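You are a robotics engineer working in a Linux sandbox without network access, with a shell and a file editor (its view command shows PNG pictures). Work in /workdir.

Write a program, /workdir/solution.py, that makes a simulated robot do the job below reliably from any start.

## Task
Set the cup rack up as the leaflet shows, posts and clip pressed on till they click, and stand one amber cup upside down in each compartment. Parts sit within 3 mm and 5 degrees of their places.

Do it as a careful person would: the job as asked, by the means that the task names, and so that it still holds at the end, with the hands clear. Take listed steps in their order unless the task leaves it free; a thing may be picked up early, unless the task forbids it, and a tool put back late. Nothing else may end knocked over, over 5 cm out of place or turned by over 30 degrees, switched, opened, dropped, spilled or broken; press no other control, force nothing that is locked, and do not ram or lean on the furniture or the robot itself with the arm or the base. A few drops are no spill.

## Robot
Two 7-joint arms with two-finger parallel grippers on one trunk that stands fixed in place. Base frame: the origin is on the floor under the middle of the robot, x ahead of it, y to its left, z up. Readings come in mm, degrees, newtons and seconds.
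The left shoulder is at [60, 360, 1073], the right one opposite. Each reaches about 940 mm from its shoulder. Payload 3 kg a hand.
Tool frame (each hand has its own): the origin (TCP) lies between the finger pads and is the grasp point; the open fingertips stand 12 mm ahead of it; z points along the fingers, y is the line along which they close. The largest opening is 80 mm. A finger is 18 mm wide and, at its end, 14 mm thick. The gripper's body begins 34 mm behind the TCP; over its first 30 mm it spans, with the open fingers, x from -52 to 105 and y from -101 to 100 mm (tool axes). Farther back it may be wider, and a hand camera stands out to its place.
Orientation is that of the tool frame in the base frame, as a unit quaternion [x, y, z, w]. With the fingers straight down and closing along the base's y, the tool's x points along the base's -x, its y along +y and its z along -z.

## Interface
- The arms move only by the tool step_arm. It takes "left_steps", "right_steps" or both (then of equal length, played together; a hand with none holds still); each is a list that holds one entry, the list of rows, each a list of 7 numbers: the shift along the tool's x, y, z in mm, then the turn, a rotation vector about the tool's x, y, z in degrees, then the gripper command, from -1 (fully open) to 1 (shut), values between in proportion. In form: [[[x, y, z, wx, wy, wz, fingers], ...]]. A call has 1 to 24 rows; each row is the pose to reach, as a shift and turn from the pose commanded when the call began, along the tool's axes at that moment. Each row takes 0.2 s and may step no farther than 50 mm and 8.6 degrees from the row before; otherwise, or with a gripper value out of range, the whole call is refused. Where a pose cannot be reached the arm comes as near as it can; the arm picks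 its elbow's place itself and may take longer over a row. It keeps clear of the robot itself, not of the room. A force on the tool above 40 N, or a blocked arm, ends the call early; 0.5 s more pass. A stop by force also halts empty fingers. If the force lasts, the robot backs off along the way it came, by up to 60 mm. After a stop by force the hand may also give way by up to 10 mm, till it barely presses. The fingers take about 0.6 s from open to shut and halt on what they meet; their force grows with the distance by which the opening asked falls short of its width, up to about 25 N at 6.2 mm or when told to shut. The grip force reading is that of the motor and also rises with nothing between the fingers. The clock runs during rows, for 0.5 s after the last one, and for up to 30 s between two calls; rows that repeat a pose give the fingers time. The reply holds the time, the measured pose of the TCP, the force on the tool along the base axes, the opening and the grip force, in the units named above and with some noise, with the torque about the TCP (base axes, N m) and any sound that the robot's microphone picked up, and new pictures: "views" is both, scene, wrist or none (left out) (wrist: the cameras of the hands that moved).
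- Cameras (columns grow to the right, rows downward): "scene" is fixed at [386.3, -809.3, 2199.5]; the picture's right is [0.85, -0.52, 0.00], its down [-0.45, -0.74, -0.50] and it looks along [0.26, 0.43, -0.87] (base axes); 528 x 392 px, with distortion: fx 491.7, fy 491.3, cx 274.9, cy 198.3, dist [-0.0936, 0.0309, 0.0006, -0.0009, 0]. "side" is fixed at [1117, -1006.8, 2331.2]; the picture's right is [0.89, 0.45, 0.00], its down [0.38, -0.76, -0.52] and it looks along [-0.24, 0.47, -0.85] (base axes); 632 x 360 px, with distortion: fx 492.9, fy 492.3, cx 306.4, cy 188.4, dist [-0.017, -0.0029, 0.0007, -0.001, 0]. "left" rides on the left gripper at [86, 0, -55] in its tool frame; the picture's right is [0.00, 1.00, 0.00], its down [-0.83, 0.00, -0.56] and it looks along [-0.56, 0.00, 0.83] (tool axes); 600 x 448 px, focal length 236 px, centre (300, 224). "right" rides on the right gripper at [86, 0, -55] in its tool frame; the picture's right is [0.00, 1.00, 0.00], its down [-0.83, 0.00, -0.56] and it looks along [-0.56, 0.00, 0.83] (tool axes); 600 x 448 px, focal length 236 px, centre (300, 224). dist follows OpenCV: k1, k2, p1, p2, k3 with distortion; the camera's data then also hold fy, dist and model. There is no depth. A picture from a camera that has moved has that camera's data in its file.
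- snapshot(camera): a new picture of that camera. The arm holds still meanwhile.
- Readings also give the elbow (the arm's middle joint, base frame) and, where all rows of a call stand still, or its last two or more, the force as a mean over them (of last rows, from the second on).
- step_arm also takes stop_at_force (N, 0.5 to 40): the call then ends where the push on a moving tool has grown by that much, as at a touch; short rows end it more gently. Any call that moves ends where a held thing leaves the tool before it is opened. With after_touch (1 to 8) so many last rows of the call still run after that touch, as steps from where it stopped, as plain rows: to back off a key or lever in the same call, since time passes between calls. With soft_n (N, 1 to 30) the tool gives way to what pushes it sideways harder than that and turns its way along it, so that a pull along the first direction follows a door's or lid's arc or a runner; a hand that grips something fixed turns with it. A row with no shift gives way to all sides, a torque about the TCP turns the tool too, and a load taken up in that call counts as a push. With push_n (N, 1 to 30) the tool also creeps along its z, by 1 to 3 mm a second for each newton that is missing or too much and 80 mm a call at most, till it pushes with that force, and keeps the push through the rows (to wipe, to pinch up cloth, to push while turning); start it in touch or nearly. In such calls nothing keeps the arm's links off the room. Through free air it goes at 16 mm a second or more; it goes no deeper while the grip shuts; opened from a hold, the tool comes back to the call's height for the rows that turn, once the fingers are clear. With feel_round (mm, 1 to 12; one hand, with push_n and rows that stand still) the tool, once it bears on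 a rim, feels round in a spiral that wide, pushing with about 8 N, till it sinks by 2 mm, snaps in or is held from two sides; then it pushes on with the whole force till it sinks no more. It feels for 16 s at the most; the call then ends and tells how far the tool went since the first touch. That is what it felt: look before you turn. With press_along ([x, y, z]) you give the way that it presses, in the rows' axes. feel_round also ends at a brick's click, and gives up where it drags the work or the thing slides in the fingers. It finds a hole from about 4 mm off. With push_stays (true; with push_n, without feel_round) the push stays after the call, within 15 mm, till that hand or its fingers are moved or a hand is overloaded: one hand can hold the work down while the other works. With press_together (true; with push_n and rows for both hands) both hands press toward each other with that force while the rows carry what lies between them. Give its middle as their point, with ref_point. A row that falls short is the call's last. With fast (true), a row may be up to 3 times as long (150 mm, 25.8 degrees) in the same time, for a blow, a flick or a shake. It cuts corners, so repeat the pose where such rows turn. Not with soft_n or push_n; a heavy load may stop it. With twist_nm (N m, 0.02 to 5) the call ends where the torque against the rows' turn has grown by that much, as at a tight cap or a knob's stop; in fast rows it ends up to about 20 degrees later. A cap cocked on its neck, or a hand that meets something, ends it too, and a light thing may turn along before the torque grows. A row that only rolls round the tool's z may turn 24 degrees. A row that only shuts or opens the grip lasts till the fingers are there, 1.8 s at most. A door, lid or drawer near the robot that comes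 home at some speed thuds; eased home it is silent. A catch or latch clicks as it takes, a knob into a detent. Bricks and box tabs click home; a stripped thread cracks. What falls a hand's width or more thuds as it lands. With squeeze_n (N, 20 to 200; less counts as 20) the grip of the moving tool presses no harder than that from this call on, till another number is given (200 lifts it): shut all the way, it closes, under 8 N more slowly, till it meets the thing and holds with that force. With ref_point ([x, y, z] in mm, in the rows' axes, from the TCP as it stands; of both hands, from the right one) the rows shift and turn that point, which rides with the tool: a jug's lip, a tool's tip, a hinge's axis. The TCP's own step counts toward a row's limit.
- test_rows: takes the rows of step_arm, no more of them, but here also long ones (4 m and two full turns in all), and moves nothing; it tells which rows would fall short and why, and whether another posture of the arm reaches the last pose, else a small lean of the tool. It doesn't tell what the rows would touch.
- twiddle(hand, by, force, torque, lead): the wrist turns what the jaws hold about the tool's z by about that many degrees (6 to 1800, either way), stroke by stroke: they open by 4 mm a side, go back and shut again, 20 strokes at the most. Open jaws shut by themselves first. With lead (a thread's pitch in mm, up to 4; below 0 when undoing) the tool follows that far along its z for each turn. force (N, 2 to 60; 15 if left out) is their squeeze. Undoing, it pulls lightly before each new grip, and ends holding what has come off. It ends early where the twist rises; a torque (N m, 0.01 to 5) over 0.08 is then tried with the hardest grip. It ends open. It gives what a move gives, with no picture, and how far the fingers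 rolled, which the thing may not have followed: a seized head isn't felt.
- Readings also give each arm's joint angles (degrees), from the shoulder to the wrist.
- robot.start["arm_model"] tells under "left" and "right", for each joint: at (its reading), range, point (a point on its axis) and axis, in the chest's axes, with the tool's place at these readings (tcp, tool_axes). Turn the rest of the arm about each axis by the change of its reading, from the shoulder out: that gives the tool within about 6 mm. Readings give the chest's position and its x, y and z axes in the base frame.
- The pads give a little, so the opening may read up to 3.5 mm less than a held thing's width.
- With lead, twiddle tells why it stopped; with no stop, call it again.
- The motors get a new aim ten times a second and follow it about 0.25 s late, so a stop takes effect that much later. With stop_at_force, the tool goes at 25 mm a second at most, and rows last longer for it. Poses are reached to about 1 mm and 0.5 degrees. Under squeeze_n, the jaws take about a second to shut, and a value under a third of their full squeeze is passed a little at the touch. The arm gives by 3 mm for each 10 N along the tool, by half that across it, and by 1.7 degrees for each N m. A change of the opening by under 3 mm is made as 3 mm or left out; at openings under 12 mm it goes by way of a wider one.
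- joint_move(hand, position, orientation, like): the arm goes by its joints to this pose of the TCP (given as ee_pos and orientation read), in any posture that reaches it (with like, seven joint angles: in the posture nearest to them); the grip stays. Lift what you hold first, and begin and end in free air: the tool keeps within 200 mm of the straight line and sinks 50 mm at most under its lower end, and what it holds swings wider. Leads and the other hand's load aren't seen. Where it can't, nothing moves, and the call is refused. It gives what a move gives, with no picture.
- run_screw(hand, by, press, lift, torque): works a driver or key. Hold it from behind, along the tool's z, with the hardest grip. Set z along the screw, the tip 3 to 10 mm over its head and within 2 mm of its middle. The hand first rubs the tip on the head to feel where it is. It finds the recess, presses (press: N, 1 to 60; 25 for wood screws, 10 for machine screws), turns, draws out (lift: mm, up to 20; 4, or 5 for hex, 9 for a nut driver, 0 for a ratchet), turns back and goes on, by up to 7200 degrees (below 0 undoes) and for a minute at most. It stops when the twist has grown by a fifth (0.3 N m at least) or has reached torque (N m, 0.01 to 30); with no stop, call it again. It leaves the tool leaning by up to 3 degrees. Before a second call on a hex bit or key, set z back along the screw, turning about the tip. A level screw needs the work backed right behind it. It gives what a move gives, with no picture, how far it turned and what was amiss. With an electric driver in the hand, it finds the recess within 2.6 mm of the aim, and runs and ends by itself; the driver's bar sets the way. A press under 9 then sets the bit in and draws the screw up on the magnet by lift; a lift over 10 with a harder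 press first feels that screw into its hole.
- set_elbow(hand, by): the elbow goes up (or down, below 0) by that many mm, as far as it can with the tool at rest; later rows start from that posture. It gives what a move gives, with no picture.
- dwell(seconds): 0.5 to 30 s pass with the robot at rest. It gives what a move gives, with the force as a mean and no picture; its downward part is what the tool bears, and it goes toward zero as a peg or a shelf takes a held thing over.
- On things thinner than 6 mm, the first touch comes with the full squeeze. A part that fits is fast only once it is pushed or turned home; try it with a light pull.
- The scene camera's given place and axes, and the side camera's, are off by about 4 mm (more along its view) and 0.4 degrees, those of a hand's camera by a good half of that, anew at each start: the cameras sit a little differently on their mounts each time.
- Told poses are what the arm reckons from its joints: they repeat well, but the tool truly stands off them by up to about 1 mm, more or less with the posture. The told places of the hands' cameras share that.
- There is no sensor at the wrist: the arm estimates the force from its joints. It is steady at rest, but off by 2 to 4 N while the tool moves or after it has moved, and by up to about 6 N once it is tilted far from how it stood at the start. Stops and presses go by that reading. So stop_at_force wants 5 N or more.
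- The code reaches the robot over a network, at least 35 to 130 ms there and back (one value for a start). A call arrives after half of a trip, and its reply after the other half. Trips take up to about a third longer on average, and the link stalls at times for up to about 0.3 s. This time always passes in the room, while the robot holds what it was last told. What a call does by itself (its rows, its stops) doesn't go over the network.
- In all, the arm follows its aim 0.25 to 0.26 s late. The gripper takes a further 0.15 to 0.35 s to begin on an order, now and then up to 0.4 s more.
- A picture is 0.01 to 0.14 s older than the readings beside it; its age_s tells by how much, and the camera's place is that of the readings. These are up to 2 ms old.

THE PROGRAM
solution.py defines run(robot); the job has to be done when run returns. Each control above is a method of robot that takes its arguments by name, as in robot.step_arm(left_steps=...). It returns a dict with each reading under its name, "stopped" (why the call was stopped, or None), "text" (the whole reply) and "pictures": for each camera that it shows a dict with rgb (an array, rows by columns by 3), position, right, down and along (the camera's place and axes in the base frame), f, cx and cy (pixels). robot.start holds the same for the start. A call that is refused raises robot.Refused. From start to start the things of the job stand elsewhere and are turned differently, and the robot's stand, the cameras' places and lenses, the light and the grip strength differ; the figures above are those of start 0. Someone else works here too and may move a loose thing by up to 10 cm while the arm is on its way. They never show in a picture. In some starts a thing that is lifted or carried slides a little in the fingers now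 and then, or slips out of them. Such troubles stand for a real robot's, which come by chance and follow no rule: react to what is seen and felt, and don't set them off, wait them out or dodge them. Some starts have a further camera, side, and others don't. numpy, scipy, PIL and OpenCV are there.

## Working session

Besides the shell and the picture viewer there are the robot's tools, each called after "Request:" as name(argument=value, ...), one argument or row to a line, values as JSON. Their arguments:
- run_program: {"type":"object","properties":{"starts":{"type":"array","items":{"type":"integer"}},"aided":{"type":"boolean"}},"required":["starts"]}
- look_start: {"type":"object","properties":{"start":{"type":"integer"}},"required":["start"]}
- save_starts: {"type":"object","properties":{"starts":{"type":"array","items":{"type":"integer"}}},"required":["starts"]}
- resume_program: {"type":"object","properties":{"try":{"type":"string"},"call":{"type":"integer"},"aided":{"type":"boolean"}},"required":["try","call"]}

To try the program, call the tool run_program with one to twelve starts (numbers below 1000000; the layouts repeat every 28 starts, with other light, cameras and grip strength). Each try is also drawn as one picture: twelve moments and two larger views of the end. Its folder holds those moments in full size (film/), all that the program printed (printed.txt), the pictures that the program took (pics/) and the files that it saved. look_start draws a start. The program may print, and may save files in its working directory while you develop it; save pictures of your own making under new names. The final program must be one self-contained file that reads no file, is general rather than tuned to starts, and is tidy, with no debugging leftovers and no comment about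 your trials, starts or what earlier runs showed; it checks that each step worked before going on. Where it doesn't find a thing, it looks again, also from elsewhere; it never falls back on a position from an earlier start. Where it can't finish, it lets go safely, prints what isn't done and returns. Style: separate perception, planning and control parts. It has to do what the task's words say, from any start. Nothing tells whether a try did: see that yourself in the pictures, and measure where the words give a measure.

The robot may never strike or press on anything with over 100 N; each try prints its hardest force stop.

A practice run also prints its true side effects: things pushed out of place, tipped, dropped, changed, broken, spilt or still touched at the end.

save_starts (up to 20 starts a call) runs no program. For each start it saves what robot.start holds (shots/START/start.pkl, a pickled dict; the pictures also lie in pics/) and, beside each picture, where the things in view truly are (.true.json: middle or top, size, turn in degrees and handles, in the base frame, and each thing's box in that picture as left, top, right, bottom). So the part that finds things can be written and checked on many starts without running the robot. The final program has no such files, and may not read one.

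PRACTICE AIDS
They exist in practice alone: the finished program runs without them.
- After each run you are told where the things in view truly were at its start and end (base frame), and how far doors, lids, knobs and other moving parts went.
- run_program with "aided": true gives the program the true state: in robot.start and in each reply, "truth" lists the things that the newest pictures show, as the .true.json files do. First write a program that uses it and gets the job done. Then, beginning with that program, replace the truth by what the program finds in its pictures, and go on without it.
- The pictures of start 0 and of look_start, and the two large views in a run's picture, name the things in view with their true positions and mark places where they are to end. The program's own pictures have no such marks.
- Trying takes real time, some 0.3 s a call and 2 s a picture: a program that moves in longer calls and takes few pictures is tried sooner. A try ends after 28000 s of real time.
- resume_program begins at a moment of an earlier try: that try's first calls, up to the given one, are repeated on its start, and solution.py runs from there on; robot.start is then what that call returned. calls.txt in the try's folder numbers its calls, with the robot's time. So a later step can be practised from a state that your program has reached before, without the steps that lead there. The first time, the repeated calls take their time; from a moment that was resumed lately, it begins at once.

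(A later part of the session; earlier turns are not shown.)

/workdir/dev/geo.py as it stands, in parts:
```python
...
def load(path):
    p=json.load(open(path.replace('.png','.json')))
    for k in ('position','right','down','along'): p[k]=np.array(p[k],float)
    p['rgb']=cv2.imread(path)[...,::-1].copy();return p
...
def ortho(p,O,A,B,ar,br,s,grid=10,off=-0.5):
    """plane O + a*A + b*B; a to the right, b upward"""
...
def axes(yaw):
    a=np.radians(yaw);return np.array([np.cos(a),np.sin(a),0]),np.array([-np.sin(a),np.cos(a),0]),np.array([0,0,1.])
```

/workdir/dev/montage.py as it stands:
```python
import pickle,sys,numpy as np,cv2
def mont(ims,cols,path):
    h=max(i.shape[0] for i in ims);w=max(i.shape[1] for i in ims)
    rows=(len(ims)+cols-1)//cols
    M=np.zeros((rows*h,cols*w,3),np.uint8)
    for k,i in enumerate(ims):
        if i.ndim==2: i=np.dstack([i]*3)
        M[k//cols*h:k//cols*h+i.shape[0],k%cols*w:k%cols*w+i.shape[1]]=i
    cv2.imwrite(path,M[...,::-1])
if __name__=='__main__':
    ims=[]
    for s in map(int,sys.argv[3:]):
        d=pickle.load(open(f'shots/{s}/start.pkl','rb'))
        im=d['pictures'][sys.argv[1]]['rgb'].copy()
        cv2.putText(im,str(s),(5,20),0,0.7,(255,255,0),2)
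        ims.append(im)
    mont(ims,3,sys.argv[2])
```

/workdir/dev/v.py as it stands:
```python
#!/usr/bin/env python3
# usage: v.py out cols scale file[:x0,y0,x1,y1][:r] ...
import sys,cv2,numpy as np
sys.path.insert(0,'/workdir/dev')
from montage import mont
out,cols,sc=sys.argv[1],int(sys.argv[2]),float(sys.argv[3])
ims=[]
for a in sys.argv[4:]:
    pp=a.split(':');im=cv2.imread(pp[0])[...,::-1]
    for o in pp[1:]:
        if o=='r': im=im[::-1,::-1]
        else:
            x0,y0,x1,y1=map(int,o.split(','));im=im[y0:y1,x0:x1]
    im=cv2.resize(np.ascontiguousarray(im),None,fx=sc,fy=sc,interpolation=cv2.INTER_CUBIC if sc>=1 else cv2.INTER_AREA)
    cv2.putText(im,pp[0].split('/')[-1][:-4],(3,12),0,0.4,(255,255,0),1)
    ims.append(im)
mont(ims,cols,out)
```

View /workdir/dev/a.png

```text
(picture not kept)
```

View /workdir/dev/b.png

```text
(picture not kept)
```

```bash
cd /workdir
ls dev runs
```

```text
dev:
a.png
b.png
base.py
e1.py
e2.py
e3.py
geo.py
m1.png
montage.py
v.py

runs:
003_start0
004_start0
005_start0
```

```bash
cd /workdir/dev && python3 - <<'E'
from geo import *
from montage import mont
ims=[]
for s in (1,2,3,4,5,6,8,9,10,11,13,14):
    d=pickle.load(open(f'../shots/{s}/start.pkl','rb'))
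    im=d['pictures']['left']['rgb'][::-1,::-1][:290].copy();cv2.putText(im,str(s),(5,20),0,0.7,(255,255,0),2);ims.append(im)
for s in (5,8,10):
    d=pickle.load(open(f'../shots/{s}/start.pkl','rb'))
    im=d['pictures']['right']['rgb'][::-1,::-1][:290].copy();cv2.putText(im,str(s),(5,20),0,0.7,(255,255,0),2);ims.append(im)
mont(ims,3,'a.png')
E
./v.py b.png 2 6 ../runs/005_start0/pics/005_left.png:r:370,60,490,170 ../runs/004_start0/pics/038_left.png:r:120,60,240,170
```

```text
(no output)
```

View /workdir/dev/a.png

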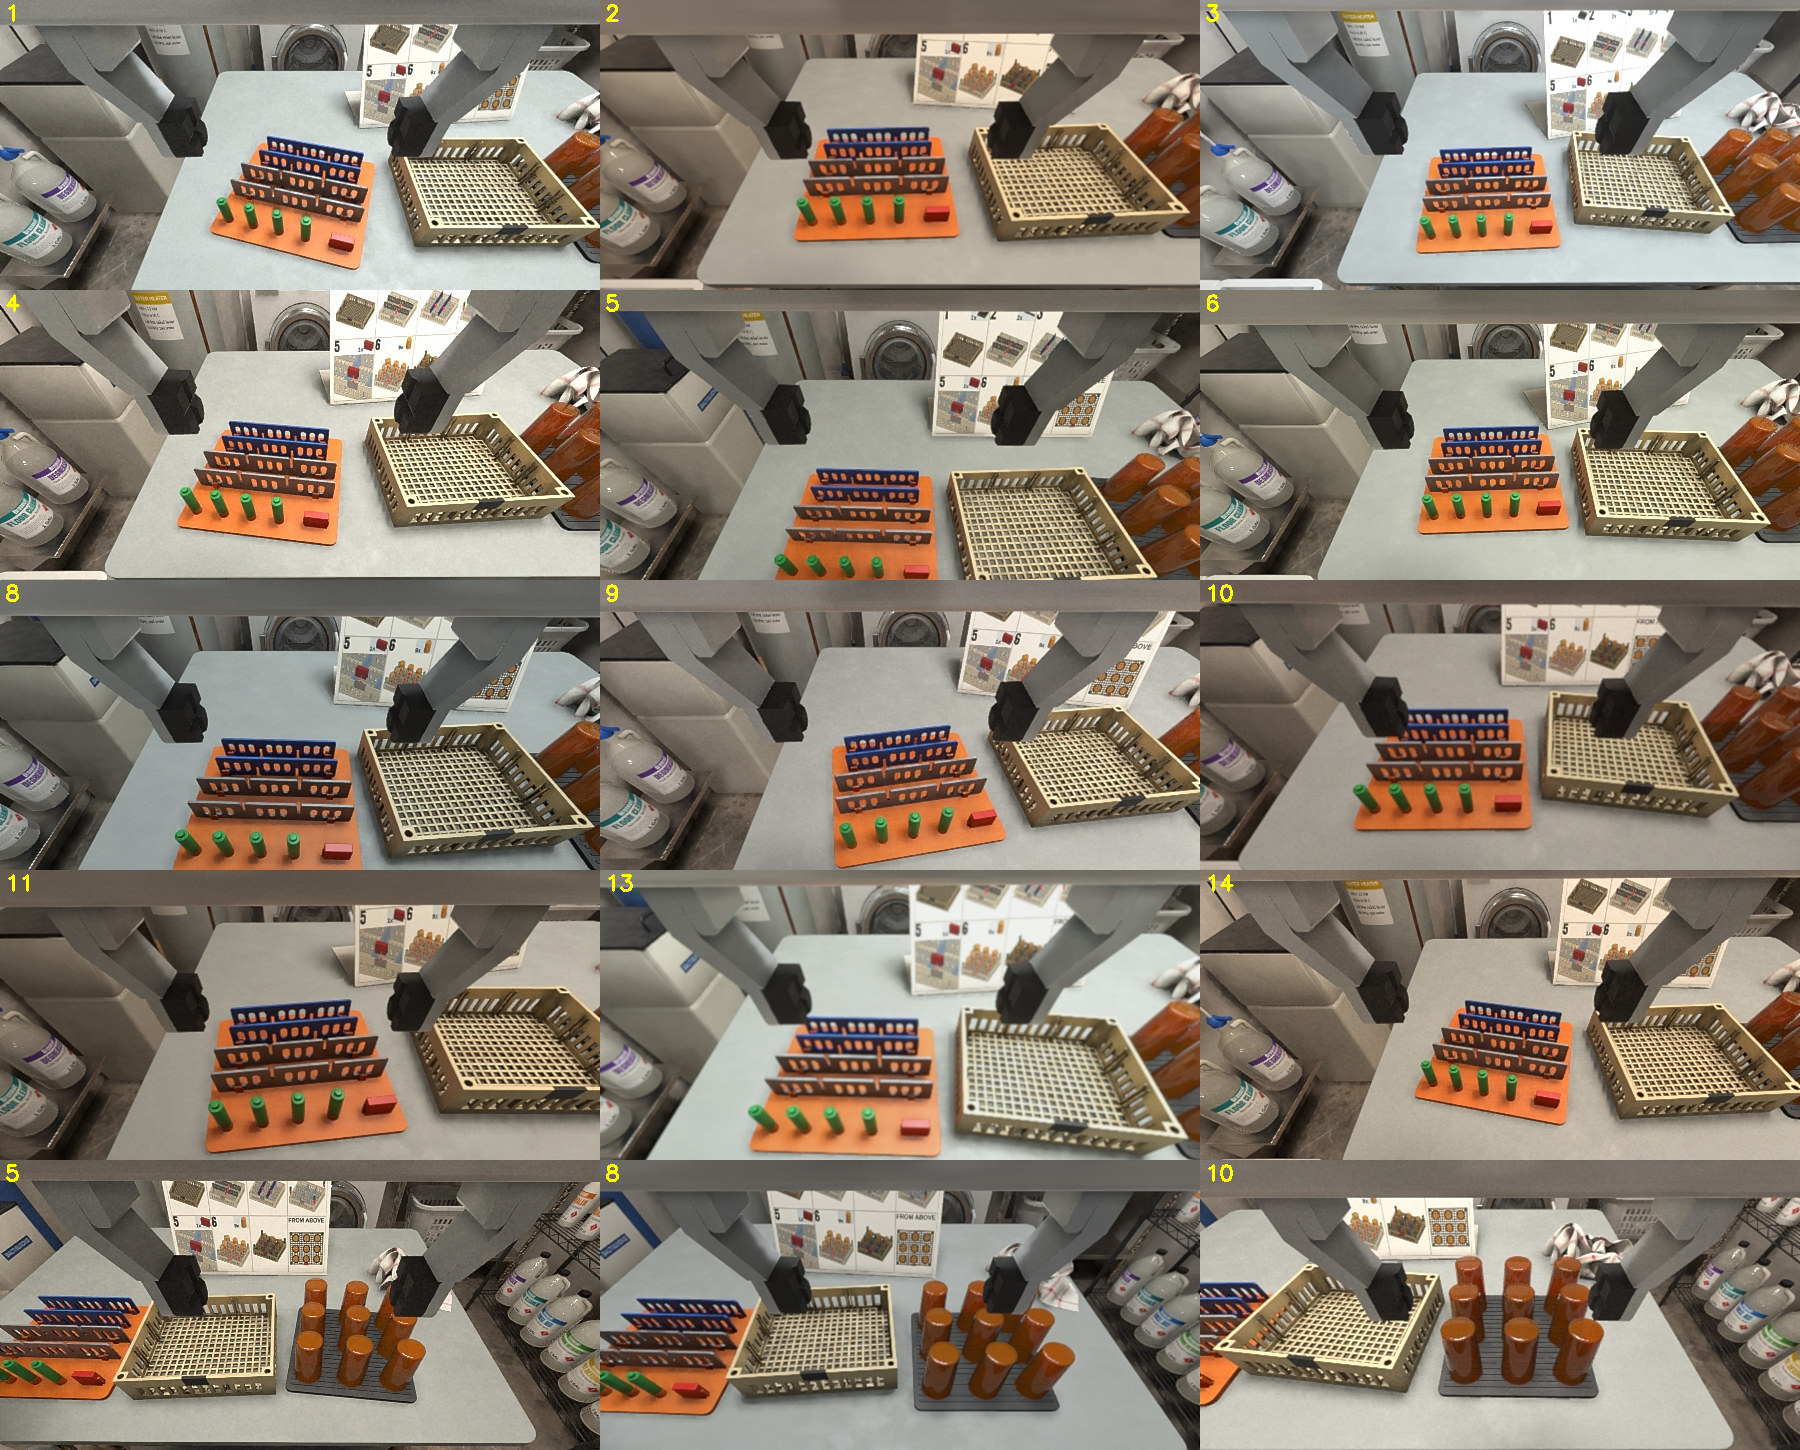

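View /workdir/dev/b.png

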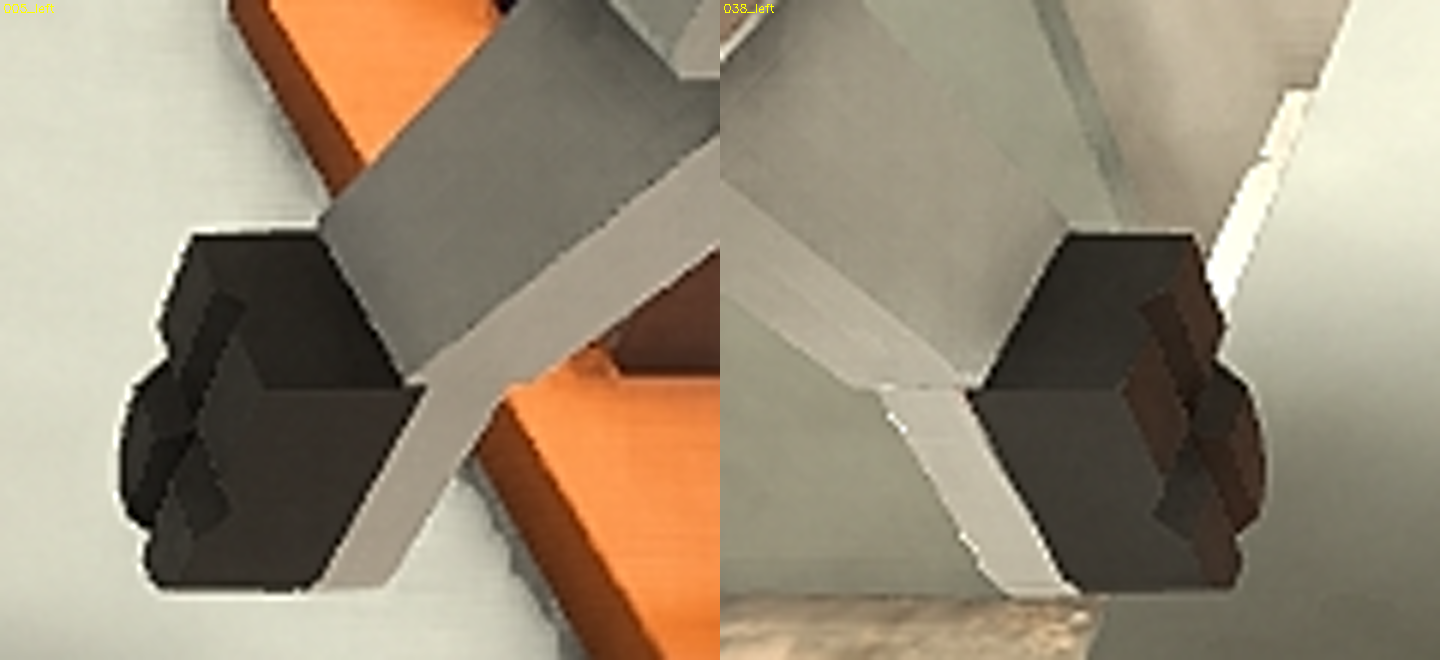

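```bash
mkdir -p /workdir/dev/src && cd /workdir/dev/src && cat > 10_geometry.py <<'E'
"""Sets the cup rack up as its leaflet shows and stands a cup in each compartment.

Lengths are in mm and angles in degrees. A pose is a 4 x 4 matrix.
"""
from dataclasses import dataclass, field
from functools import lru_cache
from itertools import product

import cv2
import numpy as np
from scipy.ndimage import maximum_filter, maximum_filter1d
from scipy.spatial.transform import Rotation

# ======================================================================================
# Geometry
# ======================================================================================

UP = np.array([0.0, 0.0, 1.0])


def pose(position=(0, 0, 0), rotation=None):
    result = np.eye(4)
    result[:3, 3] = position
    if rotation is not None:
        result[:3, :3] = rotation
    return result


def shift(x=0.0, y=0.0, z=0.0):
    return pose((x, y, z))


def turn(x=0.0, y=0.0, z=0.0):
    """The turn by a rotation vector."""
    return pose(rotation=cv2.Rodrigues(np.radians([x, y, z]))[0])


def nudge(step):
    """The pose of six numbers: a shift and a rotation vector."""
    return shift(*step[:3]) @ turn(*step[3:6])


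def as_step(motion):
    """The inverse of nudge."""
    return np.r_[motion[:3, 3], Rotation.from_matrix(motion[:3, :3]).as_rotvec(degrees=True)]


def inverse(motion):
    back = motion[:3, :3].T
    return pose(-back @ motion[:3, 3], back)


def apply(motion, points):
    return np.asarray(points, float) @ motion[:3, :3].T + motion[:3, 3]


def upright(x, y, z, yaw=0.0):
    return shift(x, y, z) @ turn(z=yaw)


def yaw_of(motion):
    return np.degrees(np.arctan2(motion[1, 0], motion[0, 0]))


def tilt_of(motion):
    """The angle between a pose's z axis and the vertical."""
    return np.degrees(np.arccos(np.clip(motion[2, 2], -1, 1)))


def unit(vectors):
    return vectors / np.maximum(np.linalg.norm(vectors, axis=-1, keepdims=True), 1e-9)


def apart(first, second):
    """The distance and the angle between two poses."""
    step = as_step(inverse(first) @ second)
    return np.linalg.norm(step[:3]), np.linalg.norm(step[3:])


def between(first, second, share):
    return first @ nudge(share * as_step(inverse(first) @ second))


# A solid is convex: an array of planes (normal, offset) whose values are negative inside it.

def box(xs, ys, zs):
    planes = []
    for axis, span in zip(np.eye(3), (xs, ys, zs)):
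        planes += [[*-axis, min(span)], [*axis, -max(span)]]
    return np.array(planes)


def frustum(r0, z0, r1, z1):
    slope = (r1 - r0) / (z1 - z0)
    sides = [[np.cos(a), np.sin(a), -slope, slope * z0 - r0] for a in np.radians(np.arange(0, 360, 22.5))]
    return np.array(sides + [[0, 0, -1, z0], [0, 0, 1, -z1]])


def hidden_by(solids, eye, points, margin=0.0):
    """Which points the solids, grown by a margin, hide from the eye."""
    rays = points - eye
    ends = 1 - 0.5 / np.linalg.norm(rays, axis=1)
    hidden = np.zeros(len(points), bool)
    for planes in solids:
        height = planes[:, :3] @ eye + planes[:, 3] - margin
        rate = rays @ planes[:, :3].T
        rate[np.abs(rate) < 1e-9] = 1e-9
        crossing = -height / rate
        enter = np.where(rate < 0, crossing, 0).max(axis=1)
        leave = np.where(rate > 0, crossing, 1).min(axis=1)
        hidden |= np.maximum(enter, 0) < np.minimum(leave, ends)
    return hidden


def clearance(solids, points):
    """A lower bound of the distance from the points to the solids; negative where one is inside."""
    return min((points @ planes[:, :3].T + planes[:, 3]).max(axis=1).min() for planes in solids)


# An outline is an array of edge samples: a point and the direction of the edge there.

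def line(start, end, spacing=4.0):
    start, end = np.array(start, float), np.array(end, float)
    count = max(1, round(np.linalg.norm(end - start) / spacing))
    shares = (np.arange(count)[:, None] + 0.5) / count
    return np.c_[start + shares * (end - start), np.tile(unit(end - start), (count, 1))]


def polyline(corners, spacing=4.0):
    return np.vstack([line(a, b, spacing) for a, b in zip(corners, corners[1:])])


def circle(radius, z, count):
    angles = np.linspace(0, 2 * np.pi, count, endpoint=False)
    cos, sin, zero = np.cos(angles), np.sin(angles), np.zeros(count)
    return np.c_[radius * cos, radius * sin, zero + z, -sin, cos, zero]


def moved(outline, x=0.0, y=0.0, z=0.0):
    return outline + [x, y, z, 0, 0, 0]


def mirrored(outline, *axes):
    """The outline with its mirror images across the given axes."""
    for axis in axes:
        flip = np.ones(6)
        flip[[axis, axis + 3]] = -1
        outline = np.vstack([outline, outline * flip])
    return outline


def flanks(r0, z0, r1, z1, eye, spacing=2.5):
    """The two lines along which the eye sees a frustum end."""
    slope = (r1 - r0) / (z1 - z0)
    cosine = (r0 + slope * (eye[2] - z0)) / max(np.hypot(eye[0], eye[1]), 1e-6)
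    if abs(cosine) >= 1:
        return np.zeros((0, 6))
    angles = np.arctan2(eye[1], eye[0]) + np.array([-1, 1]) * np.arccos(cosine)
    return np.vstack([line((r0 * c, r0 * s, z0), (r1 * c, r1 * s, z1), spacing)
                      for c, s in zip(np.cos(angles), np.sin(angles))])


def lattice(xs, ys, zs):
    return np.array(list(product(xs, ys, zs)), float)


E
cd /workdir/dev && python3 - <<'E'
from geo import *
from montage import mont
P=lambda n:load(f'../runs/004_start0/pics/{n}.png')
# quick PnP on the rim holes and corners to measure the floor and windows
from scipy.optimize import least_squares
U,V,Z=axes(-6.2);O=np.array([769.3,-122.6,0.])
out=[]
for n in ('006_right','022_right','003_right','010_right'):
    for z in (744,746,748):
        im=ortho(P(n),O+z*Z,-V,U,(-100,100),(-60,60),5,0).astype(float)
        y=im[...,1]-im[...,2]*0.8
        res=[]
        for prof,x in ((y.mean(0),np.arange(-100,100,.2)),(y[:,350:650].mean(1),np.arange(60,-60,-.2))):
            ps=np.arange(12,17,.005);c=[(np.exp(2j*np.pi*x/p)*(prof-prof.mean())*np.hanning(len(x))).sum() for p in ps];k=np.argmax(np.abs(c))
            res+= [round(ps[k],3),round(np.angle(c[k])/2/np.pi*ps[k],2)]
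        print(n,z,res)
a=ortho(P('012_right'),O+109*U,-V,Z,(-140,140),(738,808),5.5)
b=ortho(P('018_right'),O+129*V,U,Z,(-140,140),(738,808),5.5)
c=ortho(P('006_right'),O+746*Z,-V,U,(-140,140),(-115,-60),5.5)
d=ortho(P('038_left'),np.array([690.5,53,0]),axes(1)[0],Z,(-35,35),(738,793),7)
e=ortho(P('030_right'),np.array([695,-420,0]),-axes(0)[1],Z,(-45,45),(730,860),3)
f=ortho(P('030_right'),np.array([775,-420,842]),-axes(0)[1],axes(0)[0],(-120,30),(-115,-25),4.3)
m=np.zeros((390,1540,3),np.uint8);x=0
for i in (d,e,f): m[:i.shape[0],x:x+i.shape[1]]=i[:390];x+=i.shape[1]
mont([np.vstack([a,b,c,m])],1,'b.png')
E
```

```text
006_right 744 [np.float64(14.415), np.float64(0.27), np.float64(14.61), np.float64(-5.96)]
006_right 746 [np.float64(14.295), np.float64(0.37), np.float64(14.485), np.float64(-6.66)]
006_right 748 [np.float64(14.17), np.float64(0.46), np.float64(14.36), np.float64(7.0)]
022_right 744 [np.float64(14.445), np.float64(1.04), np.float64(14.655), np.float64(-6.6)]
022_right 746 [np.float64(14.29), np.float64(1.08), np.float64(14.5), np.float64(6.79)]
022_right 748 [np.float64(14.135), np.float64(1.12), np.float64(14.345), np.float64(5.52)]
003_right 744 [np.float64(14.435), np.float64(-0.48), np.float64(14.695), np.float64(-5.01)]
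003_right 746 [np.float64(14.32), np.float64(-0.32), np.float64(14.58), np.float64(-6.29)]
003_right 748 [np.float64(14.205), np.float64(-0.17), np.float64(14.465), np.float64(6.9)]
010_right 744 [np.float64(14.53), np.float64(0.36), np.float64(14.65), np.float64(-5.34)]
010_right 746 [np.float64(14.315), np.float64(0.49), np.float64(14.44), np.float64(-6.26)]
010_right 748 [np.float64(14.1), np.float64(0.62), np.float64(14.23), np.float64(7.06)]
```

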